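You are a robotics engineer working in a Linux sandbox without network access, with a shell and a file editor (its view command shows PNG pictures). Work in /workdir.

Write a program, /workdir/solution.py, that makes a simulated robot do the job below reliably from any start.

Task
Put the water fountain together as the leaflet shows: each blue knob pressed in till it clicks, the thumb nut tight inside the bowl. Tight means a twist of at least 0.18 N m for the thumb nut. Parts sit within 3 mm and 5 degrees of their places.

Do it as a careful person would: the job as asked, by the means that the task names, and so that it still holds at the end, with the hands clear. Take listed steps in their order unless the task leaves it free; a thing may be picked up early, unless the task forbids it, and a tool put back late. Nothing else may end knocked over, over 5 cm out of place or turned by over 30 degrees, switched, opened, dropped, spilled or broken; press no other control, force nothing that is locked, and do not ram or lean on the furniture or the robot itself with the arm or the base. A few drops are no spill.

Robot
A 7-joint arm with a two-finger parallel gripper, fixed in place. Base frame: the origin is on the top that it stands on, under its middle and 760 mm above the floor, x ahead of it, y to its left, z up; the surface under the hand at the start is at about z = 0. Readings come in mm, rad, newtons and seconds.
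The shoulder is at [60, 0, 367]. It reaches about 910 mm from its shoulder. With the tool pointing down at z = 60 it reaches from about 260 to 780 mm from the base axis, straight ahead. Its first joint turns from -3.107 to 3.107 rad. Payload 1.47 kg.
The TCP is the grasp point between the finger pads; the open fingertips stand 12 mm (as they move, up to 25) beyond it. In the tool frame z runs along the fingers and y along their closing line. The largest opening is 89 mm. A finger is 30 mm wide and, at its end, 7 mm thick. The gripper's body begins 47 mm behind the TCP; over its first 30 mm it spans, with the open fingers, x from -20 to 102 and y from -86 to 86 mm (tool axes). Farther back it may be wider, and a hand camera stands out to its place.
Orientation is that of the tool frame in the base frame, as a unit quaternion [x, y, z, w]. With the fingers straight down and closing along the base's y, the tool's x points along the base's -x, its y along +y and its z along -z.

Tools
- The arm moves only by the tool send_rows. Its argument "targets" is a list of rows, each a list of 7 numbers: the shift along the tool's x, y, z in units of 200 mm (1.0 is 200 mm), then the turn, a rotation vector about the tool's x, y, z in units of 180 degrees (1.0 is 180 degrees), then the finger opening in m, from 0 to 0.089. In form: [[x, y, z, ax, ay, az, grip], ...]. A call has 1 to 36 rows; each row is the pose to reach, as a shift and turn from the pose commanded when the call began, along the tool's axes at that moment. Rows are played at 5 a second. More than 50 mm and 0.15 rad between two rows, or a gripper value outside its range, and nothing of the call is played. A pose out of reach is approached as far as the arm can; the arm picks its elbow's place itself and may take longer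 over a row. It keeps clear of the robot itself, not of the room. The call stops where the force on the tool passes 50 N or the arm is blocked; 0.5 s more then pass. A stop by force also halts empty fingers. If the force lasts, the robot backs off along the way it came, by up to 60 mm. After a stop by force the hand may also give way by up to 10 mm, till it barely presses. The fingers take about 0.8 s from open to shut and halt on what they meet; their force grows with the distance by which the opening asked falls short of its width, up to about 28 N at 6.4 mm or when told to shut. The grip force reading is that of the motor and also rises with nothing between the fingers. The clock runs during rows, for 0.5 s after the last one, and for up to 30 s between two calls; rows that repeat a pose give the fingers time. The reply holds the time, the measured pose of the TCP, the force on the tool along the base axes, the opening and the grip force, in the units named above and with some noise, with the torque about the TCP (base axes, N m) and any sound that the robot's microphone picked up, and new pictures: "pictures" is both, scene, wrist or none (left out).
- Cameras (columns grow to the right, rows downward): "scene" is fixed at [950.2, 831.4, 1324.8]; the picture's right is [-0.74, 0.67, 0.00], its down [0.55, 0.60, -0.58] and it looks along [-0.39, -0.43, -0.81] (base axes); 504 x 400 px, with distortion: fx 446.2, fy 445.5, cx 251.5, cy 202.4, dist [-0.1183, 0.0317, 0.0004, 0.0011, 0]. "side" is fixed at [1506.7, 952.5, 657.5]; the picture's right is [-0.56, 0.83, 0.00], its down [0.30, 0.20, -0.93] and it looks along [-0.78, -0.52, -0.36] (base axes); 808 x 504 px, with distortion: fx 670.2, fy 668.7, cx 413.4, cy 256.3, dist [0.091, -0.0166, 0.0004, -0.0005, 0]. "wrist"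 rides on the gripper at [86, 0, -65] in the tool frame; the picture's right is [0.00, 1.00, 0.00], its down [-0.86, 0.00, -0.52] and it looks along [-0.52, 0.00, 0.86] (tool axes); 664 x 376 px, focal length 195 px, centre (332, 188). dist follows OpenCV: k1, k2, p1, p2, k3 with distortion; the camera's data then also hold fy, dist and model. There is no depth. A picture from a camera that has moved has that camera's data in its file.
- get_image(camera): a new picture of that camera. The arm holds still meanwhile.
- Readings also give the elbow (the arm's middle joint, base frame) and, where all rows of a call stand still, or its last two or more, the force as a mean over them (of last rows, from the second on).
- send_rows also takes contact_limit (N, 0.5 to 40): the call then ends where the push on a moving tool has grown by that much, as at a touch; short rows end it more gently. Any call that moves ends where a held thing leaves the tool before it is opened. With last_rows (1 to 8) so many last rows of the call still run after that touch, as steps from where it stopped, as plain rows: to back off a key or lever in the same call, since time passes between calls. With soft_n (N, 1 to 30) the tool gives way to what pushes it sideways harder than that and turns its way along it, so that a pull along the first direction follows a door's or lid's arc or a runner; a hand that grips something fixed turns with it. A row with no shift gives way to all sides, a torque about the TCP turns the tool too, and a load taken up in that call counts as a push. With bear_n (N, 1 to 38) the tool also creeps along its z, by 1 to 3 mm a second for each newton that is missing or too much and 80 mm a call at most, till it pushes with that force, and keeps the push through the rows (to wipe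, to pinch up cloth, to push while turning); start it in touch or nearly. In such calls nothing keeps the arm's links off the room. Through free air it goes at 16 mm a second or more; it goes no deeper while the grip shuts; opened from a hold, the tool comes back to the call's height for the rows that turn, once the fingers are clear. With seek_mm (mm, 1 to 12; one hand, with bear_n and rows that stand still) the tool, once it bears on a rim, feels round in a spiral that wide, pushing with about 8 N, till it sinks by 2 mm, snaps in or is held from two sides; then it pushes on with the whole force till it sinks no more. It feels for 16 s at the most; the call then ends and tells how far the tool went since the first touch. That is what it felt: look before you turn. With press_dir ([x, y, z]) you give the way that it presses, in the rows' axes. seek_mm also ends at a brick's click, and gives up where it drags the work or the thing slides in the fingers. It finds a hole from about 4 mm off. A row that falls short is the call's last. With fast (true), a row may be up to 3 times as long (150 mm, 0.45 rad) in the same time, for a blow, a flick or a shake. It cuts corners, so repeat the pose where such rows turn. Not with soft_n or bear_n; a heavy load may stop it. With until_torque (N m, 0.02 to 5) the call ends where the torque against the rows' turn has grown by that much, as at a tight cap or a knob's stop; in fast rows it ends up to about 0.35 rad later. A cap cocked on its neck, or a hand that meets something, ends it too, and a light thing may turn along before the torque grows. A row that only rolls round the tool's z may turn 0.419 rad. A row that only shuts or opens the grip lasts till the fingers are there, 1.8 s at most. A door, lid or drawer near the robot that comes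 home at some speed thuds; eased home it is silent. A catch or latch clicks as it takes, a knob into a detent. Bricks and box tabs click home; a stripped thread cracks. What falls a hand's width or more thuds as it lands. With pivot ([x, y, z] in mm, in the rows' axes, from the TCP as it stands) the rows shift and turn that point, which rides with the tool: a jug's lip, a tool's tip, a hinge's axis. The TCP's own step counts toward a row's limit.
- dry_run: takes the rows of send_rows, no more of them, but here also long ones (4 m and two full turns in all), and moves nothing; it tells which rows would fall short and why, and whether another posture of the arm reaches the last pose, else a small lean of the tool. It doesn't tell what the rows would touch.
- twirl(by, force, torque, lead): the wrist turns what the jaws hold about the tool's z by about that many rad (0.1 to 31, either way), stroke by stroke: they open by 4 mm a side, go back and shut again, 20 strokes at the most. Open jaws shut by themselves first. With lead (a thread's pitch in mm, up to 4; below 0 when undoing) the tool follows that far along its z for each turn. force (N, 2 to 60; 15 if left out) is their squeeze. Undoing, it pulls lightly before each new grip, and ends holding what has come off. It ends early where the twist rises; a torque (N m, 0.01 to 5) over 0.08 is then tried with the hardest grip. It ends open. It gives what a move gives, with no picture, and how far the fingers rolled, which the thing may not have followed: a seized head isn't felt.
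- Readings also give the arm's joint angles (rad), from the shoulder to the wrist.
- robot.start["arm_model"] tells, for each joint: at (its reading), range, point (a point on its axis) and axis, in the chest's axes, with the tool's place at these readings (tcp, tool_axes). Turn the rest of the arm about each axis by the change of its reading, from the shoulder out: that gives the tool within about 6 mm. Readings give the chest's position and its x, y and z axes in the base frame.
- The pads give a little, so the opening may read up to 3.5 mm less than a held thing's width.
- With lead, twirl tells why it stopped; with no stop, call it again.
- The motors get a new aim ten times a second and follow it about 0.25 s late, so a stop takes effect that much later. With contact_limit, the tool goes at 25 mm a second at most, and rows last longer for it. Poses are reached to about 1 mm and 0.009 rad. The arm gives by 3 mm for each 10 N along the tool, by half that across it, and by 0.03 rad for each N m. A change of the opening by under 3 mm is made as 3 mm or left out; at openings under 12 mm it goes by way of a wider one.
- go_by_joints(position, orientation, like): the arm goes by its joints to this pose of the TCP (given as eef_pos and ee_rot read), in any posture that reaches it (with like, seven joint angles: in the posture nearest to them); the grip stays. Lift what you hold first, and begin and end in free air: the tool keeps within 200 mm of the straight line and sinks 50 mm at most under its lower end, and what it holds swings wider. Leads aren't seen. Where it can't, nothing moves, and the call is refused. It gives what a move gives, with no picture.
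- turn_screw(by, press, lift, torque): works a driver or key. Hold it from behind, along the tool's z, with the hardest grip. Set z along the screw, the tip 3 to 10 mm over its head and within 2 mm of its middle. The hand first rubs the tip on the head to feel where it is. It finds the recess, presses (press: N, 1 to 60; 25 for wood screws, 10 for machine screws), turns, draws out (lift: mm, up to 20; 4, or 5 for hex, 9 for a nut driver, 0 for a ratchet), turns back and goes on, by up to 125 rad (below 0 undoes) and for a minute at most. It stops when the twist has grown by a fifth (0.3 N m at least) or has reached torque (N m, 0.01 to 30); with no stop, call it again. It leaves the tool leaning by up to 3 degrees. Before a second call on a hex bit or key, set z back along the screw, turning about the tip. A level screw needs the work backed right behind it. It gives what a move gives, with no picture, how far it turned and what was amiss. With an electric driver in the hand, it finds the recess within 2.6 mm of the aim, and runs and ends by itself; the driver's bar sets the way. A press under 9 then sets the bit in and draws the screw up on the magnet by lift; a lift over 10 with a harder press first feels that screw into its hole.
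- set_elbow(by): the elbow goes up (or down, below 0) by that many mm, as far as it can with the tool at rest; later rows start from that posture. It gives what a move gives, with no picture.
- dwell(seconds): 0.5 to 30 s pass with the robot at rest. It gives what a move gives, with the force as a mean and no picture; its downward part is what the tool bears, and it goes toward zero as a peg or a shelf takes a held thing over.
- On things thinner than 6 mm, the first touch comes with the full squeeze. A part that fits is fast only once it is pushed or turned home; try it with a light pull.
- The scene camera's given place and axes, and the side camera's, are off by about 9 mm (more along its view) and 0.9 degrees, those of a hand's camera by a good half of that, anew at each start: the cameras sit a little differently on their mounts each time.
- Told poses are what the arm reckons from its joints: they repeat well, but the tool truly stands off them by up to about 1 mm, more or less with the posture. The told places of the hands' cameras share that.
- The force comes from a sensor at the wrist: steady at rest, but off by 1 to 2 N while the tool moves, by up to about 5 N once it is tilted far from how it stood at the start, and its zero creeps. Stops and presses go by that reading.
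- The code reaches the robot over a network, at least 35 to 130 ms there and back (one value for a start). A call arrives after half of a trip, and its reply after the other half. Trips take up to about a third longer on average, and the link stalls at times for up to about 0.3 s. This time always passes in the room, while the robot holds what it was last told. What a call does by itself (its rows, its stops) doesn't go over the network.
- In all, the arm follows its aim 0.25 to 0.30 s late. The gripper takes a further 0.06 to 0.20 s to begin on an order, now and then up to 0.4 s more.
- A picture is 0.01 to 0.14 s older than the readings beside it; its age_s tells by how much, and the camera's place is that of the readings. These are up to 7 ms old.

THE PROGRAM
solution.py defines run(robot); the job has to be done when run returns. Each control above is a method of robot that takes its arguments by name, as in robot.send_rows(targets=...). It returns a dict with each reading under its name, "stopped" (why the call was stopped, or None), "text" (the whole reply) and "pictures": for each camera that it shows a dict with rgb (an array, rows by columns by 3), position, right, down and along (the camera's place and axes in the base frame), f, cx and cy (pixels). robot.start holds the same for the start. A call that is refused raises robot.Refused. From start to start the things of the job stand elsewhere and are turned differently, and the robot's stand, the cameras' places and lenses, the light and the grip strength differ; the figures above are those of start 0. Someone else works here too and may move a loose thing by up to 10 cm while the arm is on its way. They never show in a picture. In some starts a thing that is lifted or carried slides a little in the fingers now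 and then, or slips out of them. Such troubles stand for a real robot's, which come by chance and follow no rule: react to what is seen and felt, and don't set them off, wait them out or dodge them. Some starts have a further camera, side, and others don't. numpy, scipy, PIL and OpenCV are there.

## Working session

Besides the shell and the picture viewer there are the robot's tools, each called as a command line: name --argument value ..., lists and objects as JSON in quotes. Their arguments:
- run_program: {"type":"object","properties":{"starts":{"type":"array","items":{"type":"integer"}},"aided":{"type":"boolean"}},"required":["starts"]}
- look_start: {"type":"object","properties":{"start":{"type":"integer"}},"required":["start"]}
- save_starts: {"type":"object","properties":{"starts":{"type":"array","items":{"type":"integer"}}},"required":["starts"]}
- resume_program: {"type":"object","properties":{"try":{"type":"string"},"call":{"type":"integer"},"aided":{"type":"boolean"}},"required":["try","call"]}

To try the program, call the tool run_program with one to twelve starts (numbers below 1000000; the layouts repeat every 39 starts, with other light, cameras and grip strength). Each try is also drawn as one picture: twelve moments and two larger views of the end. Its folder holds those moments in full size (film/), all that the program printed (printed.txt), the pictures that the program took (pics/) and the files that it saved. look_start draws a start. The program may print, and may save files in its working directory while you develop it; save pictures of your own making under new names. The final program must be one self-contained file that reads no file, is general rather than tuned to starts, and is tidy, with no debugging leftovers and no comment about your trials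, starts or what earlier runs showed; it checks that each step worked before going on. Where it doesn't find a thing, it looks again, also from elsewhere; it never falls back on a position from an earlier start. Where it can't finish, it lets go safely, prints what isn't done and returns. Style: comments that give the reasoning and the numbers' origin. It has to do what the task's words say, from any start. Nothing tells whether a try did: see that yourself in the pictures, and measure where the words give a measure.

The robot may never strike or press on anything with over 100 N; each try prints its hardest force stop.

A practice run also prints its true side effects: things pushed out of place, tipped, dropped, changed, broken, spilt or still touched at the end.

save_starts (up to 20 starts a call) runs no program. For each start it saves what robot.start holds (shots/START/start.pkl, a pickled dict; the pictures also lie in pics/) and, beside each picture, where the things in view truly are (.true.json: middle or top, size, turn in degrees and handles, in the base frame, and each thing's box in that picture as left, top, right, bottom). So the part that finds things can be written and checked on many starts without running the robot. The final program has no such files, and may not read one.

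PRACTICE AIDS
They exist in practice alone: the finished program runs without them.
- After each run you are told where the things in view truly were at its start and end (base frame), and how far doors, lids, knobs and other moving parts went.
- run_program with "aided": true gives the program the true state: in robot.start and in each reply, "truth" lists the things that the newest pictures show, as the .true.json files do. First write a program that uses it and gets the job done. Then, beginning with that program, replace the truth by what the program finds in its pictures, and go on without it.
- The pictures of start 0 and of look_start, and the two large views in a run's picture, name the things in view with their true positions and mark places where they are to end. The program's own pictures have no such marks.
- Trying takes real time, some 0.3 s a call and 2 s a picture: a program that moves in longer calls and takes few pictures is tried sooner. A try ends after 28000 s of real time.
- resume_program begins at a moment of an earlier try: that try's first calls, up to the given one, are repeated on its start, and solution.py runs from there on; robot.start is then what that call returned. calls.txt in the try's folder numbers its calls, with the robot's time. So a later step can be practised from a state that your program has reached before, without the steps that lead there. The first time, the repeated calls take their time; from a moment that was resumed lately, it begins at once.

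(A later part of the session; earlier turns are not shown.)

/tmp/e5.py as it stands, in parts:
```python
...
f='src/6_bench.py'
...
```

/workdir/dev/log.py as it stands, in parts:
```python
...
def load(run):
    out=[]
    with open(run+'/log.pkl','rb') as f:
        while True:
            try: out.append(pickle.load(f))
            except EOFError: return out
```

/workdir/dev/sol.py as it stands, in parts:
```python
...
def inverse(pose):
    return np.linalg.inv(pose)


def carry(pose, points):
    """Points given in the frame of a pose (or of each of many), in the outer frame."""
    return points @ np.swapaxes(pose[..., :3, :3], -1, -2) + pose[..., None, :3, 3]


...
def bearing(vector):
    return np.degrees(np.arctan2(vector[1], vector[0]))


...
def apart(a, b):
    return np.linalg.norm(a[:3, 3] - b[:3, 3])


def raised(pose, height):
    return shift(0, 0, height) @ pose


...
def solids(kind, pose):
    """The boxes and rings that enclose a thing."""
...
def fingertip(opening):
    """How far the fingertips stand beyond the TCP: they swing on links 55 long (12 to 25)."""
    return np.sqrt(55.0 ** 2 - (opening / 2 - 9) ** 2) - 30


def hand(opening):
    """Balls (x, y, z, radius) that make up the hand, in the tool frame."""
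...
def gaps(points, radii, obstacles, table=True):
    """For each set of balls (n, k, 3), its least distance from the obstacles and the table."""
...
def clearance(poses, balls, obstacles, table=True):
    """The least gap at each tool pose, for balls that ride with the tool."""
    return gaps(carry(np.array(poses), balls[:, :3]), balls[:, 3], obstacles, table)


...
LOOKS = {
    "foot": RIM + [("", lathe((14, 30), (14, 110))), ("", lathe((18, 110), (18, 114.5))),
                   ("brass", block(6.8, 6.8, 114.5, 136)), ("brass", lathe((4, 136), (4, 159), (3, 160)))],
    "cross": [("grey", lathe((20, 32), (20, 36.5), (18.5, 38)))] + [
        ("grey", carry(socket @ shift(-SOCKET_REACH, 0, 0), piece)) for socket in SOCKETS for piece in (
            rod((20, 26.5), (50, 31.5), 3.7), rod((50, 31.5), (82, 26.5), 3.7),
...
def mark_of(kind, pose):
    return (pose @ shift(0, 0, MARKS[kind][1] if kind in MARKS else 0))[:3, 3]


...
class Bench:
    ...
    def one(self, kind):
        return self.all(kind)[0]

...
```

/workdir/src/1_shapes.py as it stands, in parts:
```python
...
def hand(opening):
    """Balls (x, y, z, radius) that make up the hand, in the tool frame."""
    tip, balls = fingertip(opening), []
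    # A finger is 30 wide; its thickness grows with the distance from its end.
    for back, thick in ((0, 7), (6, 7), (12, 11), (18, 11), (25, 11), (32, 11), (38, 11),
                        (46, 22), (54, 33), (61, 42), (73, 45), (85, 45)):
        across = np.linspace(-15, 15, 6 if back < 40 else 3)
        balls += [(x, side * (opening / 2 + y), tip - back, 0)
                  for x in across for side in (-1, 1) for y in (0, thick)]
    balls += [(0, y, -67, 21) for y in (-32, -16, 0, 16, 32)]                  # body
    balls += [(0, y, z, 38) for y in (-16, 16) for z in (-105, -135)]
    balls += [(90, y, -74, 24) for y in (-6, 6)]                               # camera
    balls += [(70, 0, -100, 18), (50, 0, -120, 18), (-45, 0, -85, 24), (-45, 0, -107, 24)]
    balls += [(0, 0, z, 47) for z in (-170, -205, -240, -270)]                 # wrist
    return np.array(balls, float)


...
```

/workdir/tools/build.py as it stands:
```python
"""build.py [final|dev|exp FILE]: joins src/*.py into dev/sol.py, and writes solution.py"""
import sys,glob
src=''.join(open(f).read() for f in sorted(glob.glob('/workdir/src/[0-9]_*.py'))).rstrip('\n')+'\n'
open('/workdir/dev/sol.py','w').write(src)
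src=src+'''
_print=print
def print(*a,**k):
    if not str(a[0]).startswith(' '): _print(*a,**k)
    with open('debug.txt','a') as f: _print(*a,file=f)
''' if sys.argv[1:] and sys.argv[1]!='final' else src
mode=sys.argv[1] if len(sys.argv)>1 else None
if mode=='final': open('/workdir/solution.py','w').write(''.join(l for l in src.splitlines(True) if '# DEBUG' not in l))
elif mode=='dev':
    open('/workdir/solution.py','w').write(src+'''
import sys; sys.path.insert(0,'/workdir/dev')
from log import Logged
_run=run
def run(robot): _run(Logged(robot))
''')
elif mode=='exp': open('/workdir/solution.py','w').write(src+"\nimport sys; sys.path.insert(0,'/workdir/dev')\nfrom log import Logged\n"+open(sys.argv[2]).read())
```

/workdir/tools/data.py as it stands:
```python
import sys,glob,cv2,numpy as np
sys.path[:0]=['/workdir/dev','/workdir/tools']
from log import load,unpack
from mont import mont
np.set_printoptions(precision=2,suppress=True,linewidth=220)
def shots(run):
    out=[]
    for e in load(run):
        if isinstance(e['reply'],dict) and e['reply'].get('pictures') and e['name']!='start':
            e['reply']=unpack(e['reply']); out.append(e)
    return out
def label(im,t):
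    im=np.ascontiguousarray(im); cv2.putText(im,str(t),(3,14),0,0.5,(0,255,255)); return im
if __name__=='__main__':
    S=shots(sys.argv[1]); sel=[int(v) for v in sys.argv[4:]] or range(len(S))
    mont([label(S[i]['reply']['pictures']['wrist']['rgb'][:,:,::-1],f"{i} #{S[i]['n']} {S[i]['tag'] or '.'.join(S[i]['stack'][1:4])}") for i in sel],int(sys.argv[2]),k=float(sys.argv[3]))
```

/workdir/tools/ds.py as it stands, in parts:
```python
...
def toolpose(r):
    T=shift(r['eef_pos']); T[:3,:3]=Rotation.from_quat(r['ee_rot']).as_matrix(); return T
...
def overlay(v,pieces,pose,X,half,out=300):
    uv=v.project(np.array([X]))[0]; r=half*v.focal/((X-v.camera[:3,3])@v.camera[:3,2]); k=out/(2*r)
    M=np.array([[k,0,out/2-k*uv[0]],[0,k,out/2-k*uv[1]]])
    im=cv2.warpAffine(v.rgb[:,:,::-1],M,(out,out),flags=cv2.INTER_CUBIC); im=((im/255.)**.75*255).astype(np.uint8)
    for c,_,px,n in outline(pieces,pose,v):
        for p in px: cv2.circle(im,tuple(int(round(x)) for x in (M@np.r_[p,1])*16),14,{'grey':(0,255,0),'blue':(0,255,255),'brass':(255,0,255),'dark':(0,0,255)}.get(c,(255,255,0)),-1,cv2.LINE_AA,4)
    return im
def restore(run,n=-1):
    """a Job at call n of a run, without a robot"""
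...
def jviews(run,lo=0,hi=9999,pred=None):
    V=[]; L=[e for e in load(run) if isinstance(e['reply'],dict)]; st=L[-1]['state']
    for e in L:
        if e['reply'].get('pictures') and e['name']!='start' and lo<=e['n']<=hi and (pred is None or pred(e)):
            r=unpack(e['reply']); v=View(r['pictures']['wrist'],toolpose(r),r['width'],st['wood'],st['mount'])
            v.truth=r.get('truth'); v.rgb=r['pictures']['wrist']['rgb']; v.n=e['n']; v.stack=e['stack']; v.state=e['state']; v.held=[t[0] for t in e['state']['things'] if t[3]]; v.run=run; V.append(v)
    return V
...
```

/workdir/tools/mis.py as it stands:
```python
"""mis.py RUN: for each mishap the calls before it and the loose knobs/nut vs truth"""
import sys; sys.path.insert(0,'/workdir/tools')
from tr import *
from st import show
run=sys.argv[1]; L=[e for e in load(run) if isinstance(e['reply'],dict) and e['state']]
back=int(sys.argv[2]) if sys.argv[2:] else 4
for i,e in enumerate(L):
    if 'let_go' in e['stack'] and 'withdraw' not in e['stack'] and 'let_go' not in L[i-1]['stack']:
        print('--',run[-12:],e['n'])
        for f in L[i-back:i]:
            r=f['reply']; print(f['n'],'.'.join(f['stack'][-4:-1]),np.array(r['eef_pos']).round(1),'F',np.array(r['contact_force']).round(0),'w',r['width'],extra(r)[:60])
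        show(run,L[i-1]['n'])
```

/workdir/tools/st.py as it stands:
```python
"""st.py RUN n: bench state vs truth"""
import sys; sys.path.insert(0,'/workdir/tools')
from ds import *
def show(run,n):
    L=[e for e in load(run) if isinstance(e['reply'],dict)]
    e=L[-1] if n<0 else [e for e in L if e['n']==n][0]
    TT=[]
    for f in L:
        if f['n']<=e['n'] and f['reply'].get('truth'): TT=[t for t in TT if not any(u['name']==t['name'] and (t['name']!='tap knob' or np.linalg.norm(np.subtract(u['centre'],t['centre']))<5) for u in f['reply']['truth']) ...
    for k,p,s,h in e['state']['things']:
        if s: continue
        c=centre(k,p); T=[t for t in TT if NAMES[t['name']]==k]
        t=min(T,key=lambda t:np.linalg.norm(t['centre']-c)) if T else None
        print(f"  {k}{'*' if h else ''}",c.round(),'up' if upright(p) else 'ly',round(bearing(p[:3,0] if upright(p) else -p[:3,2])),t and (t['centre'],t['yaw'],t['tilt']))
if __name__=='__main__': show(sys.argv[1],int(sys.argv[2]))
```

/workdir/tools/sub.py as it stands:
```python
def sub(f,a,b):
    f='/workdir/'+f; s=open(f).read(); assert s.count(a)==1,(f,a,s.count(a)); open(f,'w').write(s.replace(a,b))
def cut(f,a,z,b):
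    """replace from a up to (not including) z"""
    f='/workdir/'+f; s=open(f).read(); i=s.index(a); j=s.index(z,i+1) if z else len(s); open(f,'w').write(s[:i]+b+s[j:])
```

run_program --starts '[1010,1011,1012,1013,1014,1015]'

```text
start 1010: the program ran to its end; ended at 1213 s after 610 calls; force stops 0; side effects: none; picture: runs/047_start1010/film.png
truly, at the start (base frame, mm): fountain foot middle [398.0, 98.0, 80.0], turned 90.0 degrees; tap cross middle [415.0, -100.0, 19.0], turned 135.0 degrees; cork washer middle [396.0, -284.0, 4.0], turned 81.0 degrees; glass bowl middle [264.0, -188.0, 38.0], turned 115.0 degrees; ice sieve middle [380.0, 431.0, 16.0], turned 91.0 degrees; domed lid middle [423.0, 260.0, 33.0], turned 84.0 degrees; tap knob middle [261.0, 294.0, 12.0], turned -167.0 degrees; tap knob middle [299.0, 557.0, 12.0], turned -25.0 degrees; tap knob middle [348.0, 540.0, 12.0], turned 30.0 degrees; tap knob middle [296.0, 247.0, 12.0], turned 43.0 degrees; thumb nut middle [376.0, -363.0, 16.0], turned -98.0 degrees; knob holder middle [259.0, 432.0, 10.0], turned 180.0 degrees; leaflet middle [69.0, 550.0, 133.0], turned 74.0 degrees
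truly, at the end (base frame, mm): fountain foot middle [397.0, 97.0, 80.0], turned 91.0 degrees; tap cross middle [396.0, 96.0, 118.0], turned -179.0 degrees; cork washer middle [396.0, 96.0, 141.0], turned 171.0 degrees; glass bowl middle [396.0, 97.0, 182.0], turned -109.0 degrees; ice sieve middle [396.0, 97.0, 220.0], turned 46.0 degrees; domed lid middle [396.0, 97.0, 248.0], turned 85.0 degrees; tap knob middle [304.0, 95.0, 142.0], turned 121.0 degrees; tap knob middle [395.0, 188.0, 142.0], turned 31.0 degrees; tap knob middle [398.0, 4.0, 142.0], turned -43.0 degrees; tap knob middle [488.0, 98.0, 142.0], turned -30.0 degrees; thumb nut middle [397.0, 97.0, 174.0], turned 57.0 degrees
With the knob: the fingers did not get round the knob.
With the knob: a knob did not click.
With the knob: the fingers did not get round the knob.
The fountain is put together.

start 1011: the program ran to its end; ended at 953 s after 473 calls; force stops 0; side effects: none; picture: runs/047_start1011/film.png
truly, at the start (base frame, mm): fountain foot middle [392.0, 98.0, 80.0], turned 84.0 degrees; tap cross middle [441.0, -114.0, 19.0], turned 146.0 degrees; cork washer middle [358.0, -276.0, 4.0], turned 101.0 degrees; glass bowl middle [245.0, -230.0, 38.0], turned 90.0 degrees; ice sieve middle [385.0, 425.0, 16.0], turned 90.0 degrees; domed lid middle [430.0, 262.0, 33.0], turned 90.0 degrees; tap knob middle [271.0, 143.0, 12.0], turned 178.0 degrees; tap knob middle [297.0, 422.0, 12.0], turned 106.0 degrees; tap knob middle [313.0, 572.0, 12.0], turned -131.0 degrees; tap knob middle [257.0, 579.0, 12.0], turned 1.0 degrees; thumb nut middle [285.0, -396.0, 16.0], turned -59.0 degrees; knob holder middle [260.0, 440.0, 10.0], turned 180.0 degrees
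truly, at the end (base frame, mm): fountain foot middle [392.0, 98.0, 80.0], turned 84.0 degrees; tap cross middle [392.0, 98.0, 118.0], turned 174.0 degrees; cork washer middle [392.0, 97.0, 141.0], turned -160.0 degrees; glass bowl middle [391.0, 98.0, 182.0], turned -140.0 degrees; ice sieve middle [392.0, 98.0, 220.0], turned 40.0 degrees; domed lid middle [392.0, 98.0, 248.0], turned 85.0 degrees; tap knob middle [401.0, 189.0, 142.0], turned 69.0 degrees; tap knob middle [483.0, 89.0, 142.0], turned -37.0 degrees; tap knob middle [300.0, 107.0, 142.0], turned 63.0 degrees; tap knob middle [383.0, 6.0, 142.0], turned -36.0 degrees; thumb nut middle [392.0, 98.0, 174.0], turned 54.0 degrees
The fountain is put together.

start 1012: the program ran to its end; ended at 1058 s after 531 calls; force stops 0; side effects: none; picture: runs/047_start1012/film.png
truly, at the start (base frame, mm): fountain foot middle [350.0, 90.0, 80.0], turned 90.0 degrees; tap cross middle [475.0, -115.0, 19.0], turned 152.0 degrees; cork washer middle [205.0, -360.0, 4.0], turned 44.0 degrees; glass bowl middle [234.0, -170.0, 38.0], turned 100.0 degrees; ice sieve middle [326.0, 446.0, 16.0], turned 93.0 degrees; domed lid middle [347.0, 268.0, 33.0], turned 97.0 degrees; tap knob middle [216.0, 213.0, 12.0], turned 128.0 degrees; tap knob middle [199.0, 418.0, 25.0], turned 92.0 degrees; tap knob middle [236.0, 290.0, 12.0], turned -106.0 degrees; tap knob middle [263.0, 562.0, 12.0], turned 64.0 degrees; thumb nut middle [397.0, -431.0, 16.0], turned 112.0 degrees; knob holder middle [198.0, 445.0, 10.0], turned -178.0 degrees; leaflet middle [9.0, 477.0, 133.0], turned 75.0 degrees
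truly, at the end (base frame, mm): fountain foot middle [350.0, 91.0, 80.0], turned 86.0 degrees; tap cross middle [350.0, 91.0, 118.0], turned 175.0 degrees; cork washer middle [351.0, 90.0, 141.0], turned 157.0 degrees; glass bowl middle [350.0, 91.0, 182.0], turned -132.0 degrees; ice sieve middle [351.0, 91.0, 220.0], turned 48.0 degrees; domed lid middle [350.0, 91.0, 248.0], turned 69.0 degrees; tap knob middle [258.0, 98.0, 142.0], turned 70.0 degrees; tap knob middle [442.0, 83.0, 142.0], turned 24.0 degrees; tap knob middle [343.0, -1.0, 142.0], turned -58.0 degrees; tap knob middle [357.0, 182.0, 142.0], turned 55.0 degrees; thumb nut middle [350.0, 91.0, 174.0], turned 55.0 degrees
With the cross: the cross does not sit right.
The fountain is put together.

start 1013: the program ran to its end; ended at 1011 s after 512 calls; force stops 0; side effects: none; picture: runs/047_start1013/film.png
truly, at the start (base frame, mm): fountain foot middle [400.0, 140.0, 80.0], turned 90.0 degrees; tap cross middle [417.0, -50.0, 19.0], turned 138.0 degrees; cork washer middle [386.0, -236.0, 4.0], turned -73.0 degrees; glass bowl middle [245.0, -180.0, 38.0], turned 90.0 degrees; ice sieve middle [378.0, 482.0, 16.0], turned 92.0 degrees; domed lid middle [421.0, 306.0, 33.0], turned 86.0 degrees; tap knob middle [325.0, 607.0, 12.0], turned -21.0 degrees; tap knob middle [295.0, 292.0, 12.0], turned -20.0 degrees; tap knob middle [263.0, 480.0, 25.0], turned 89.0 degrees; tap knob middle [274.0, 667.0, 12.0], turned 152.0 degrees; thumb nut middle [290.0, -348.0, 16.0], turned -138.0 degrees; knob holder middle [263.0, 452.0, 10.0], turned 179.0 degrees; leaflet middle [45.0, 509.0, 133.0], turned 71.0 degrees
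truly, at the end (base frame, mm): fountain foot middle [400.0, 140.0, 80.0], turned 89.0 degrees; tap cross middle [400.0, 140.0, 118.0], turned 179.0 degrees; cork washer middle [400.0, 140.0, 141.0], turned 14.0 degrees; glass bowl middle [399.0, 141.0, 182.0], turned -122.0 degrees; ice sieve middle [399.0, 140.0, 220.0], turned 62.0 degrees; domed lid middle [399.0, 139.0, 248.0], turned 86.0 degrees; tap knob middle [399.0, 48.0, 142.0], turned -30.0 degrees; tap knob middle [402.0, 232.0, 142.0], turned -163.0 degrees; tap knob middle [492.0, 138.0, 142.0], turned 29.0 degrees; tap knob middle [308.0, 142.0, 142.0], turned 89.0 degrees; thumb nut middle [400.0, 140.0, 174.0], turned 60.0 degrees
With the knob: a part slipped out of the fingers.
With the nut: a part slipped out of the fingers.
The fountain is put together.

start 1014: the program ran to its end; ended at 1079 s after 579 calls; force stops 0; side effects: none; picture: runs/047_start1014/film.png
truly, at the start (base frame, mm): fountain foot middle [387.0, 197.0, 80.0], turned 84.0 degrees; tap cross middle [453.0, -10.0, 19.0], turned 145.0 degrees; cork washer middle [429.0, -339.0, 4.0], turned 143.0 degrees; glass bowl middle [245.0, -130.0, 38.0], turned 90.0 degrees; ice sieve middle [381.0, 531.0, 16.0], turned 94.0 degrees; domed lid middle [430.0, 362.0, 33.0], turned 90.0 degrees; tap knob middle [258.0, 335.0, 12.0], turned 32.0 degrees; tap knob middle [329.0, 379.0, 12.0], turned 123.0 degrees; tap knob middle [270.0, 382.0, 12.0], turned 82.0 degrees; tap knob middle [269.0, 426.0, 12.0], turned -180.0 degrees; thumb nut middle [337.0, -244.0, 16.0], turned -141.0 degrees; knob holder middle [271.0, 544.0, 10.0], turned -178.0 degrees; leaflet middle [87.0, 621.0, 133.0], turned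 81.0 degrees
truly, at the end (base frame, mm): fountain foot middle [385.0, 197.0, 80.0], turned 84.0 degrees; tap cross middle [385.0, 197.0, 118.0], turned 174.0 degrees; cork washer middle [385.0, 197.0, 141.0], turned -139.0 degrees; glass bowl middle [385.0, 197.0, 182.0], turned -111.0 degrees; ice sieve middle [385.0, 197.0, 220.0], turned 48.0 degrees; domed lid middle [385.0, 197.0, 248.0], turned 78.0 degrees; tap knob middle [294.0, 207.0, 142.0], turned 69.0 degrees; tap knob middle [477.0, 187.0, 142.0], turned -6.0 degrees; tap knob middle [375.0, 105.0, 142.0], turned 9.0 degrees; tap knob middle [395.0, 288.0, 142.0], turned 99.0 degrees; thumb nut middle [385.0, 197.0, 174.0], turned -60.0 degrees
With the lid: a part slipped out of the fingers.
The fountain is put together.

start 1015: the program ran to its end; ended at 1026 s after 520 calls; force stops 0; side effects: none; picture: runs/047_start1015/film.png
truly, at the start (base frame, mm): fountain foot middle [292.0, 8.0, 80.0], turned 90.0 degrees; tap cross middle [343.0, -207.0, 19.0], turned 141.0 degrees; cork washer middle [188.0, -515.0, 4.0], turned 113.0 degrees; glass bowl middle [145.0, -330.0, 38.0], turned 90.0 degrees; ice sieve middle [271.0, 325.0, 16.0], turned 92.0 degrees; domed lid middle [330.0, 162.0, 33.0], turned 90.0 degrees; tap knob middle [155.0, 504.0, 12.0], turned 172.0 degrees; tap knob middle [232.0, 199.0, 12.0], turned 147.0 degrees; tap knob middle [231.0, 437.0, 12.0], turned 71.0 degrees; tap knob middle [164.0, 166.0, 12.0], turned 110.0 degrees; thumb nut middle [320.0, -491.0, 16.0], turned -111.0 degrees
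truly, at the end (base frame, mm): fountain foot middle [292.0, 8.0, 80.0], turned 91.0 degrees; tap cross middle [292.0, 8.0, 118.0], turned -179.0 degrees; cork washer middle [292.0, 8.0, 141.0], turned -135.0 degrees; glass bowl middle [293.0, 8.0, 182.0], turned 135.0 degrees; ice sieve middle [293.0, 8.0, 220.0], turned 34.0 degrees; domed lid middle [292.0, 9.0, 248.0], turned 80.0 degrees; tap knob middle [384.0, 9.0, 142.0], turned 1.0 degrees; tap knob middle [291.0, 100.0, 142.0], turned 46.0 degrees; tap knob middle [293.0, -84.0, 142.0], turned -59.0 degrees; tap knob middle [200.0, 7.0, 142.0], turned 40.0 degrees; thumb nut middle [292.0, 8.0, 174.0], turned 36.0 degrees
The fountain is put together.
```

```bash
cd /workdir; python tools/build.py dev
```

```text
(no output)
```

run_program --starts '[1010,1012,470,471]' --aided true

```text
start 1010: the program ran to its end; ended at 1127 s after 576 calls; force stops 0; side effects: none; picture: runs/048_start1010/film.png
truly, at the start (base frame, mm): fountain foot middle [398.0, 98.0, 80.0], turned 90.0 degrees; tap cross middle [415.0, -100.0, 19.0], turned 135.0 degrees; cork washer middle [396.0, -284.0, 4.0], turned 81.0 degrees; glass bowl middle [264.0, -188.0, 38.0], turned 115.0 degrees; ice sieve middle [380.0, 431.0, 16.0], turned 91.0 degrees; domed lid middle [423.0, 260.0, 33.0], turned 84.0 degrees; tap knob middle [261.0, 294.0, 12.0], turned -167.0 degrees; tap knob middle [299.0, 557.0, 12.0], turned -25.0 degrees; tap knob middle [348.0, 540.0, 12.0], turned 30.0 degrees; tap knob middle [296.0, 247.0, 12.0], turned 43.0 degrees; thumb nut middle [376.0, -363.0, 16.0], turned -98.0 degrees; knob holder middle [259.0, 432.0, 10.0], turned 180.0 degrees; leaflet middle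 [69.0, 550.0, 133.0], turned 74.0 degrees
truly, at the end (base frame, mm): fountain foot middle [397.0, 98.0, 80.0], turned 90.0 degrees; tap cross middle [397.0, 98.0, 118.0], turned 180.0 degrees; cork washer middle [397.0, 98.0, 141.0], turned -176.0 degrees; glass bowl middle [396.0, 99.0, 182.0], turned -112.0 degrees; ice sieve middle [396.0, 98.0, 220.0], turned 47.0 degrees; domed lid middle [395.0, 98.0, 248.0], turned 85.0 degrees; tap knob middle [305.0, 98.0, 142.0], turned 119.0 degrees; tap knob middle [398.0, 190.0, 142.0], turned -15.0 degrees; tap knob middle [489.0, 98.0, 142.0], turned -40.0 degrees; tap knob middle [397.0, 6.0, 142.0], turned -63.0 degrees; thumb nut middle [397.0, 98.0, 174.0], turned 56.0 degrees
With the knob: the fingers did not get round the knob.
With the knob: a part slipped out of the fingers.
With the knob: the fingers did not get round the knob.
The fountain is put together.

start 1012: the program ran to its end; ended at 844 s after 408 calls; force stops 0; side effects: none; picture: runs/048_start1012/film.png
truly, at the start (base frame, mm): fountain foot middle [350.0, 90.0, 80.0], turned 90.0 degrees; tap cross middle [475.0, -115.0, 19.0], turned 152.0 degrees; cork washer middle [205.0, -360.0, 4.0], turned 44.0 degrees; glass bowl middle [234.0, -170.0, 38.0], turned 100.0 degrees; ice sieve middle [326.0, 446.0, 16.0], turned 93.0 degrees; domed lid middle [347.0, 268.0, 33.0], turned 97.0 degrees; tap knob middle [216.0, 213.0, 12.0], turned 128.0 degrees; tap knob middle [199.0, 418.0, 25.0], turned 92.0 degrees; tap knob middle [236.0, 290.0, 12.0], turned -106.0 degrees; tap knob middle [263.0, 562.0, 12.0], turned 64.0 degrees; thumb nut middle [397.0, -431.0, 16.0], turned 112.0 degrees; knob holder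 middle [198.0, 445.0, 10.0], turned -178.0 degrees; leaflet middle [9.0, 477.0, 133.0], turned 75.0 degrees
truly, at the end (base frame, mm): fountain foot middle [350.0, 89.0, 80.0], turned 91.0 degrees; tap cross middle [350.0, 89.0, 118.0], turned -180.0 degrees; cork washer middle [350.0, 90.0, 141.0], turned 160.0 degrees; glass bowl middle [350.0, 90.0, 182.0], turned -140.0 degrees; ice sieve middle [350.0, 91.0, 220.0], turned 48.0 degrees; domed lid middle [350.0, 91.0, 248.0], turned 67.0 degrees; tap knob middle [258.0, 89.0, 142.0], turned 75.0 degrees; tap knob middle [442.0, 90.0, 142.0], turned 30.0 degrees; tap knob middle [351.0, -3.0, 142.0], turned -60.0 degrees; tap knob middle [350.0, 181.0, 142.0], turned 60.0 degrees; thumb nut middle [350.0, 89.0, 174.0], turned 64.0 degrees
The fountain is put together.

start 470: the program ran to its end; ended at 874 s after 428 calls; force stops 0; side effects: none; picture: runs/048_start470/film.png
truly, at the start (base frame, mm): fountain foot middle [381.0, 150.0, 80.0], turned 94.0 degrees; tap cross middle [424.0, -53.0, 19.0], turned 151.0 degrees; cork washer middle [382.0, -336.0, 4.0], turned -137.0 degrees; glass bowl middle [245.0, -180.0, 38.0], turned 90.0 degrees; ice sieve middle [385.0, 475.0, 16.0], turned 90.0 degrees; domed lid middle [423.0, 323.0, 33.0], turned 94.0 degrees; tap knob middle [296.0, 346.0, 12.0], turned 47.0 degrees; tap knob middle [297.0, 298.0, 12.0], turned -175.0 degrees; tap knob middle [382.0, 591.0, 12.0], turned -15.0 degrees; tap knob middle [329.0, 579.0, 12.0], turned 14.0 degrees; thumb nut middle [232.0, -362.0, 16.0], turned 125.0 degrees
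truly, at the end (base frame, mm): fountain foot middle [379.0, 150.0, 80.0], turned 91.0 degrees; tap cross middle [379.0, 150.0, 118.0], turned -179.0 degrees; cork washer middle [379.0, 149.0, 141.0], turned -49.0 degrees; glass bowl middle [379.0, 150.0, 182.0], turned -119.0 degrees; ice sieve middle [379.0, 151.0, 220.0], turned 44.0 degrees; domed lid middle [378.0, 151.0, 248.0], turned 79.0 degrees; tap knob middle [287.0, 148.0, 142.0], turned 77.0 degrees; tap knob middle [471.0, 151.0, 142.0], turned -45.0 degrees; tap knob middle [381.0, 58.0, 142.0], turned -30.0 degrees; tap knob middle [378.0, 242.0, 142.0], turned 32.0 degrees; thumb nut middle [379.0, 150.0, 174.0], turned -49.0 degrees
The fountain is put together.

start 471: the program ran to its end; ended at 976 s after 488 calls; force stops 0; side effects: none; picture: runs/048_start471/film.png
truly, at the start (base frame, mm): fountain foot middle [329.0, 147.0, 80.0], turned 88.0 degrees; tap cross middle [349.0, -55.0, 19.0], turned 139.0 degrees; cork washer middle [337.0, -320.0, 4.0], turned -113.0 degrees; glass bowl middle [229.0, -61.0, 38.0], turned 105.0 degrees; ice sieve middle [335.0, 475.0, 16.0], turned 90.0 degrees; domed lid middle [380.0, 312.0, 33.0], turned 90.0 degrees; tap knob middle [268.0, 374.0, 12.0], turned 130.0 degrees; tap knob middle [263.0, 306.0, 12.0], turned -40.0 degrees; tap knob middle [277.0, 625.0, 12.0], turned 138.0 degrees; tap knob middle [212.0, 625.0, 12.0], turned -45.0 degrees; thumb nut middle [189.0, -307.0, 16.0], turned 110.0 degrees; leaflet middle [3.0, 494.0, 133.0], turned 69.0 degrees; knob holder middle [210.0, 490.0, 10.0], turned 180.0 degrees
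truly, at the end (base frame, mm): fountain foot middle [329.0, 147.0, 80.0], turned 88.0 degrees; tap cross middle [329.0, 147.0, 118.0], turned 178.0 degrees; cork washer middle [330.0, 147.0, 141.0], turned -9.0 degrees; glass bowl middle [329.0, 148.0, 182.0], turned -123.0 degrees; ice sieve middle [329.0, 148.0, 220.0], turned 59.0 degrees; domed lid middle [328.0, 147.0, 248.0], turned 104.0 degrees; tap knob middle [333.0, 239.0, 142.0], turned 30.0 degrees; tap knob middle [237.0, 150.0, 142.0], turned -24.0 degrees; tap knob middle [421.0, 144.0, 142.0], turned 12.0 degrees; tap knob middle [326.0, 55.0, 142.0], turned -62.0 degrees; thumb nut middle [329.0, 147.0, 174.0], turned 73.0 degrees
The fountain is put together.
```

```bash
cd /workdir && python tools/mis.py runs/048_start1010 5 | cut -c1-150 | grep -v "^  \(leaflet\|bowl\|nut\|washer\)"; grep -n "over\|released\|pitch" runs/048_start1012/debug.txt | head -3; grep -n "pitch\|over knob\|snap\|With" runs/048_start1010/debug.txt | tr '\n' ';'; sed -n 44,75p runs/047_start1012/calls.txt | tr '\n' ';'
```

```text
-- 48_start1010 118
113 step.take.line [278.7 565.7 136.1] F [-1.  0.  0.] w 34.4 
114 step.take.line [279.6 565.9  66.3] F [-1.  0.  0.] w 34.4 
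115 step.take.look [279.5 565.9  66.4] F [-1.  0.  1.] w 34.4 
116 step.take.line [279.5 566.1  66.5] F [-1.  0.  1.] w 34.4 
117 step.take.line [279.5 568.3  35.2] F [-1.  1.  6.] w 34.4 
  lid [424. 260.  33.] up 0 ([423.0, 260.0, 33.0], 84.0, 0)
  sieve [381. 432.  16.] up 0 ([380.0, 431.0, 16.0], 91.0, 0)
  holder [260. 433.  10.] up 90 ([259.0, 432.0, 10.0], 180.0, 0)
  knob [349. 541.  11.] ly 31 ([348.0, 540.0, 12.0], 30.0, 90)
  knob [300. 558.  11.] ly -24 ([299.0, 557.0, 12.0], -25.0, 90)
  knob [262. 295.  11.] ly -169 ([261.0, 294.0, 12.0], -167.0, 90)
-- 48_start1010 198
193 step.take.line [334.1 531.5  30.2] F [-1.  0.  1.] w 34.8 
194 step.take.jaws [334.1 531.6  30.1] F [-0.  0.  1.] w 23.2 
195 step.<genexpr>.line [333.9 531.4  64.6] F [-0.  1.  0.] w 23.2 
196 step.<genexpr>.line [334.1 531.5 135. ] F [-0.  0.  0.] w 23.2 
197 go.travel.line [334.1 531.3 225. ] F [-0.  0.  0.] w 0.0 heard: thud | stopped in row 4: the held thing left the tool
  lid [423. 261.  33.] up 0 ([423.0, 260.0, 33.0], 84.0, 0)
  sieve [381. 432.  16.] up 0 ([380.0, 431.0, 16.0], 91.0, 0)
  holder [259. 431.  10.] up 90 ([259.0, 430.0, 10.0], -180.0, 0)
  knob* [348. 541.  11.] ly 33 ([348.0, 541.0, 12.0], 82.0, 90)
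  knob [262. 296.  11.] ly -171 ([261.0, 294.0, 12.0], -167.0, 90)
-- 48_start1010 232
227 step.take.line [278.7 296.6 134.1] F [-0. -0.  0.] w 28.8 
228 step.take.line [278.7 296.9  64.6] F [-0. -0.  0.] w 28.8 
229 step.take.look [278.7 296.8  64.8] F [ 0. -0.  0.] w 28.8 
230 step.take.line [278.7 296.9  64.7] F [-0. -0.  0.] w 28.8 
231 step.take.line [278.1 297.2  37. ] F [-0. -0.  1.] w 28.8 stopped in row 12: the force on the tool changed by as much 
  lid [423. 261.  32.] up 0 ([423.0, 260.0, 33.0], 84.0, 0)
  sieve [381. 432.  16.] up 0 ([380.0, 431.0, 16.0], 91.0, 0)
  holder [259. 430.  10.] up 90 ([259.0, 430.0, 10.0], -180.0, 0)
  knob [334. 560.  11.] ly -124 ([335.0, 562.0, 10.0], -149.0, 70)
  knob [261. 295.  11.] ly -172 ([261.0, 294.0, 12.0], -167.0, 90)
2: over cross -0.2 1.2 0.34
3: released 1.0 0.38 0.1
6: over knob -3.0 -3.4 0.02
7: pitch 6 [ 0.4  0.1 -0.4];8: over knob -3.0 14.2 0.01;9: snap 14;12: pitch 1 [-0.   0.   0.4];13:With the knob: the fingers did not get round the knob.;17: pitch -1 [-0.1  0.1  0. ];18: over knob -3.0 19.7 0.07;19: snap 18;22: pitch 2 [ 0.  -0.   0.3];23:With the knob: a part slipped out of the fingers.;27: pitch -2 [-0.1  0.1 -0.1];28:With the knob: the fingers did not get round the knob.;34: pitch 10 [0.7 0.1 0.2];35: over knob -2.9 16.0 0.03;36: snap 22;39: pitch 3 [ 0.4 -0.7 -0.2];42: pitch 0 [-0.1 -0.   0.2];43: over knob -3.1 16.7 0.02;44: snap 26;44 78.3 s go_by_joints;45 80.6 s go_by_joints;46 82.1 s send_rows;47 82.9 s send_rows;48 84.0 s send_rows;49 89.4 s send_rows;50 90.3 s send_rows;51 91.2 s send_rows;52 94.3 s send_rows;53 96.3 s send_rows;54 98.4 s send_rows;55 100.0 s send_rows;56 101.6 s go_by_joints;57 102.4 s send_rows;58 108.7 s send_rows;59 111.3 s send_rows;60 112.2 s send_rows;61 114.2 s send_rows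;62 115.3 s send_rows;63 116.1 s send_rows;64 117.6 s send_rows;65 120.0 s send_rows;66 121.9 s go_by_joints;67 123.8 s go_by_joints;68 124.7 s send_rows;69 126.4 s go_by_joints;70 127.2 s send_rows;71 128.8 s go_by_joints;72 130.3 s go_by_joints;73 131.1 s send_rows;74 133.8 s go_by_joints;75 135.2 s go_by_joints;
```

```bash
cd /workdir && cat > /tmp/u9.py <<'EOF'
import sys; sys.path.insert(0,'/workdir/tools')
from ds import *
run='/workdir/runs/048_start1010'
ims=[]
for n in (117,231):
    J=restore(run,n); B=J.bench; T=J.arm.pose; w=J.arm.width
    print('tilt',np.degrees(np.arcsin(T[2,0])).round(),'yaw',round(bearing(T[:3,0])),w)
    H=hand(w)
    for t in B.things:
        c=clearance([T,raised(T,-5)],H,solids(t.kind,t.pose),False).round(1)
        if c.min()<15:
            g=gaps(carry(T,H[:,:3])[:,None],np.zeros(1),solids(t.kind,t.pose),False)-H[:,3]
            print(t.kind,t.pose[:3,3].round(1),c,H[g.argmin()].round(1),carry(T,H[:,:3])[g.argmin()].round(1))
    v=jviews(run,n-2,n)[0]
    k=min([t for t in B.things if t.kind=='knob'],key=lambda t:apart(t.pose,T))
    ims.append(overlay(v,LOOKS['holder'],B.one('holder').pose,mark_of('knob',k.pose),60,500))
cv2.imwrite('/tmp/o.png',np.hstack(ims))
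EOF
python /tmp/u9.py
```

```text
tilt 28.0 yaw -24 34.4
holder [259.6 432.8   0. ] [3.  1.5] [ 3.  24.2 24.4  0. ] [282.7 540.5  15. ]
knob [315.1 550.9  11.3] [4.3 4.3] [-3.  17.2 24.4  0. ] [280.7 549.   12.2]
tilt 12.0 yaw -172 28.8
holder [258.9 430.2   0. ] [3.4 2.1] [-9.  25.4 12.7  0. ] [280.5 323.2  22.7]
knob [244.3 292.2  11.3] [3.1 3.2] [ -3.  -14.4  24.7   0. ] [278.  282.6  12.2]
```

View /tmp/o.png

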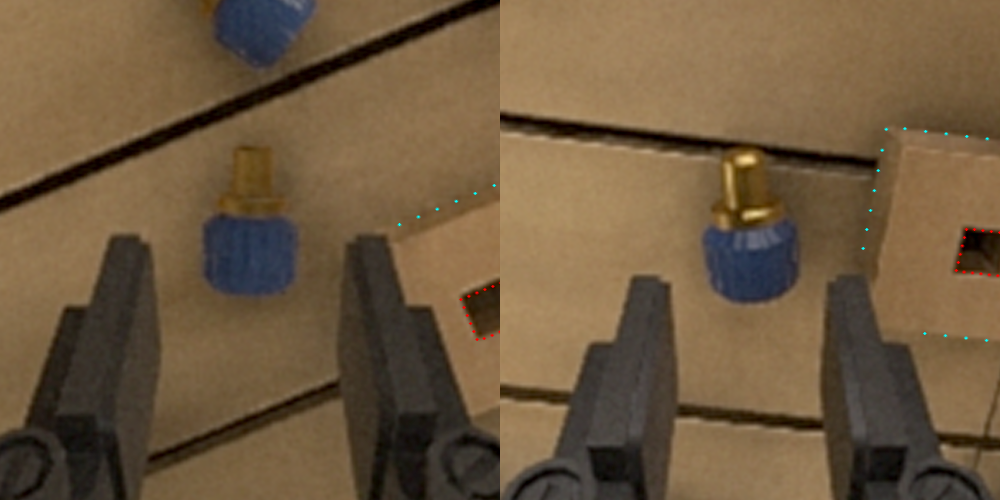

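```bash
cd /workdir && cat > /tmp/u13.py <<'EOF'
import sys; sys.path.insert(0,'/workdir/tools')
from ds import *
s=np.linspace(-1,1,421)
edge=np.vstack([np.c_[105*s,0*s+y,0*s+20] for y in(-22,22)]+[np.c_[0*s+x,22*s,0*s+20] for x in(-105,105)])
for run in sorted(glob.glob('/workdir/runs/0[34]*_start*')+glob.glob('/workdir/runs/02[3-9]*_start*')):
    try: L=[e for e in load(run) if isinstance(e['reply'],dict)]
    except Exception as x: continue
    for a,e,b in zip(L,L[1:],L[2:]):
        r=e['reply']
        if e['stack'][-3:]!=['take','line','send'] or r['eef_pos'][2]>55: continue
        H=[t[1] for t in e['state']['things'] if t[0]=='holder']
        if not H: continue
        P=carry(inverse(toolpose(r))@H[0],edge); w=r['width']
        back=fingertip(w)-P[:,2]; t=np.abs(P[:,1])-w/2
        m=(np.abs(P[:,0])<=15)&(back>0)&(t>0)
        if not m.any(): continue
        i=np.flatnonzero(m)[np.argmin((t-0.45*back)[m])]
        if t[i]-0.45*back[i]<9.5: print(run[-13:],e['n'],'back %.1f t %.1f x %.0f'%(back[i],t[i],P[i,0]),'F',np.round(r['contact_force']),'STOP' if r['stopped'] else '','ok' if b['stack'][-3:-1]==['take','jaws'] else 'fail','lateral %.1f'%np.linalg.norm(np.array(r['eef_pos'][:2])-a['reply']['eef_pos'][:2]))
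EOF
timeout 570 python /tmp/u13.py | sort -k4 -n
```

```text
/042_start444 192 back 0.2 t 5.0 x 15 F [ 1. -0.  0.] STOP fail lateral 0.4
048_start1010 117 back 4.3 t 10.0 x 5 F [-1.  1.  6.]  fail lateral 2.2
/028_start269 96 back 8.6 t 11.2 x 7 F [-1.  0.  0.]  ok lateral 0.1
048_start1010 231 back 9.6 t 13.0 x -11 F [-0. -0.  1.] STOP fail lateral 0.7
/028_start269 167 back 10.2 t 12.8 x -12 F [-1. -0.  0.] STOP fail lateral 1.1
048_start1010 157 back 13.5 t 12.8 x 7 F [-0.  1.  1.]  ok lateral 0.8
/025_start242 180 back 14.4 t 15.7 x 3 F [-0.  0.  0.]  ok lateral 0.4
/027_start266 233 back 15.6 t 14.5 x -15 F [ 0. -0.  0.]  ok lateral 0.3
/042_start444 163 back 15.6 t 14.7 x 8 F [ 0. -1.  0.]  ok lateral 0.7
/025_start249 298 back 15.7 t 1.0 x -15 F [ 0. -0. -0.]  ok lateral 0.4
/025_start234 245 back 15.9 t 0.6 x 15 F [-0.  0.  1.]  ok lateral 0.6
/025_start249 178 back 15.9 t 14.6 x 10 F [-0. -0.  1.]  ok lateral 0.6
/030_start266 195 back 15.9 t 14.3 x -15 F [ 0. -0.  0.]  ok lateral 0.9
/044_start444 158 back 15.9 t 14.3 x 9 F [ 0. -0.  0.]  ok lateral 0.5
/030_start303 334 back 16.0 t 16.6 x -15 F [-0.  0. -0.]  ok lateral 0.5
/028_start269 206 back 16.1 t 13.5 x -8 F [-1. -0.  0.]  ok lateral 0.6
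/041_start415 152 back 16.5 t 15.8 x -7 F [-0.  0. -0.]  ok lateral 0.4
/044_start454 156 back 17.1 t 12.8 x -9 F [ 1. -0.  0.]  ok lateral 0.0
/039_start399 193 back 17.7 t 13.9 x -15 F [ 0. -0.  0.]  ok lateral 0.4
/026_start252 136 back 17.8 t 14.7 x -15 F [-0.  0.  0.]  ok lateral 0.2
/042_start447 125 back 17.8 t 15.4 x -15 F [ 0.  0. -0.]  ok lateral 0.2
```

```bash
cd /workdir && python - <<'EOF'
import sys; sys.path.insert(0,'/workdir/tools')
from sub import *
sub('src/1_shapes.py','((0, 7), (6, 7), (12, 11), (18, 11), (25, 11), (32, 11), (38, 11),','((0, 7), (5, 7), (9, 13), (16, 13), (23, 13), (30, 13), (38, 13),')
EOF
(timeout 570 python /tmp/t2.py) 2>&1 | cut -c1-200
```

```text
0 8 knob:F-1.4 knob:F-1.8 nut:F-0.7
1 18 knob:L-3.3 knob:NONE[158. 182.]['lid']
2 1 knob:L-2.5
3 1 bowl:T-2.6 nut:L-2.4
4 2 knob:F-3.0 nut:L-3.8
5 2 knob:F-1.7 nut:L-2.3
6 1 knob:L-2.0 knob:L-2.9 nut:L-2.7
7 3 knob:L-2.0 knob:L-2.3 knob:L-2.5 knob:F-3.9
8 4 knob:F-1.4
9 2 knob:L-2.3 knob:F-1.1
10 3 knob:L-2.7 knob:L-3.5 knob:F-2.5
11 2 knob:F-1.1 nut:L-3.2
14 6 knob:F-0.3 knob:F-2.2 nut:F-0.4
15 1 knob:L-2.1 knob:L-2.6 knob:L-2.7 nut:L-2.3
16 3 knob:L-4.5 knob:F-0.8 nut:L-3.0
17 19 knob:F-1.0 knob:F-1.1 knob:F-1.8 knob:F-2.5 nut:F-0.3
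18 4 knob:L-2.1 knob:F-0.3 knob:F-2.0 nut:L-3.1
19 2 knob:L-2.1 knob:F-0.3 nut:L-3.4
20 1 knob:L-2.9
21 1 knob:L-1.8 knob:L-3.2 knob:L-3.4 knob:L-2.8
22 1 knob:L-2.3
23 1 knob:L-1.8 knob:L-2.1 nut:L-1.9
24 10 knob:L-2.4 knob:F-0.3 knob:F-1.4 knob:F-2.3
25 3 knob:F-3.4
26 2 knob:L-2.5 knob:F-0.7 nut:L-2.1
27 2 knob:F-1.7 nut:L-2.7
28 9 knob:F-0.9 knob:F-1.4 nut:F-0.2
29 2 nut:F-0.5
30 7 knob:L-3.5 knob:F-1.3 knob:F-2.3 nut:F-0.7
31 3 knob:L-2.8 knob:F-1.4
32 2 knob:L-4.0 knob:F-1.5
33 1 knob:L-2.5 nut:L-1.8
34 2 knob:L-3.2 knob:L-3.8 knob:F-0.3 nut:L-4.2
35 1 knob:L-1.9 nut:L-2.6
36 6 knob:L-2.2 knob:F-1.7 knob:F-2.5
37 1 knob:L-1.9 knob:L-2.3
38 2 nut:F-0.7
```

```bash
cd /workdir && ls runs/047_start1012/pics | grep wrist.png | sed -n 10,24p | tr '\n' ' '; python - <<'EOF'
import cv2,numpy as np,glob
d='/workdir/runs/047_start1012/pics/'
F=[f for f in sorted(glob.glob(d+'*_wrist.png')) if 46<=int(f.split('/')[-1][:3])<=64]
print(F)
ims=[cv2.putText(cv2.imread(f)[:,130:534].copy(),f.split('/')[-1][:3],(5,20),0,.7,(0,255,255),2) for f in F[-4:]]
cv2.imwrite('/tmp/o.png',np.hstack(ims))
EOF
```

```text
051_wrist.png 054_wrist.png 059_wrist.png 064_wrist.png 073_wrist.png 077_wrist.png 081_wrist.png 087_wrist.png 089_wrist.png 093_wrist.png 096_wrist.png 102_wrist.png 106_wrist.png 114_wrist.png 117_wrist.png ['/workdir/runs/047_start1012/pics/051_wrist.png', '/workdir/runs/047_start1012/pics/054_wrist.png', '/workdir/runs/047_start1012/pics/059_wrist.png', '/workdir/runs/047_start1012/pics/064_wrist.png']
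```

View /tmp/o.png

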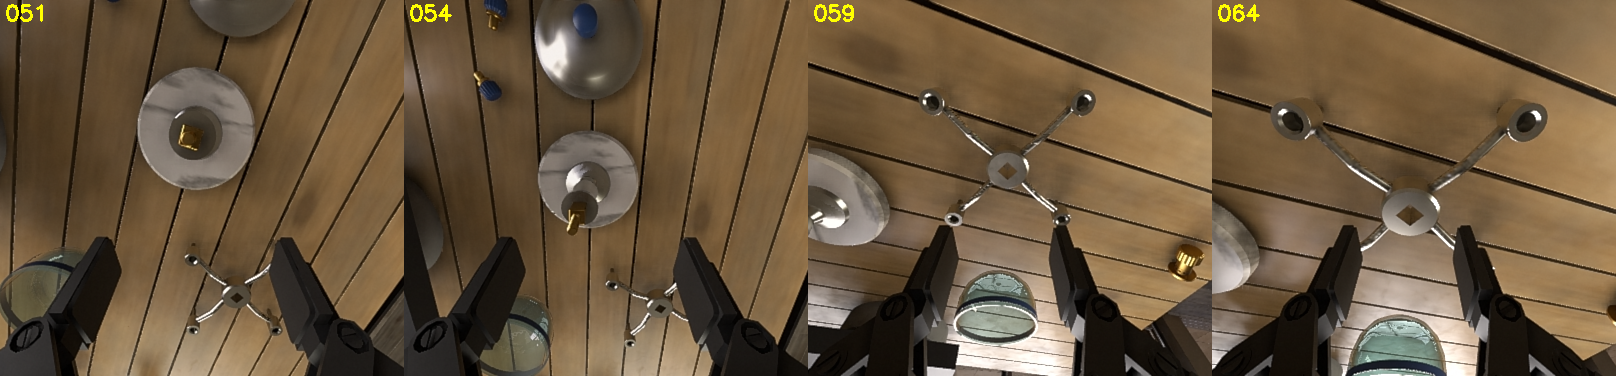

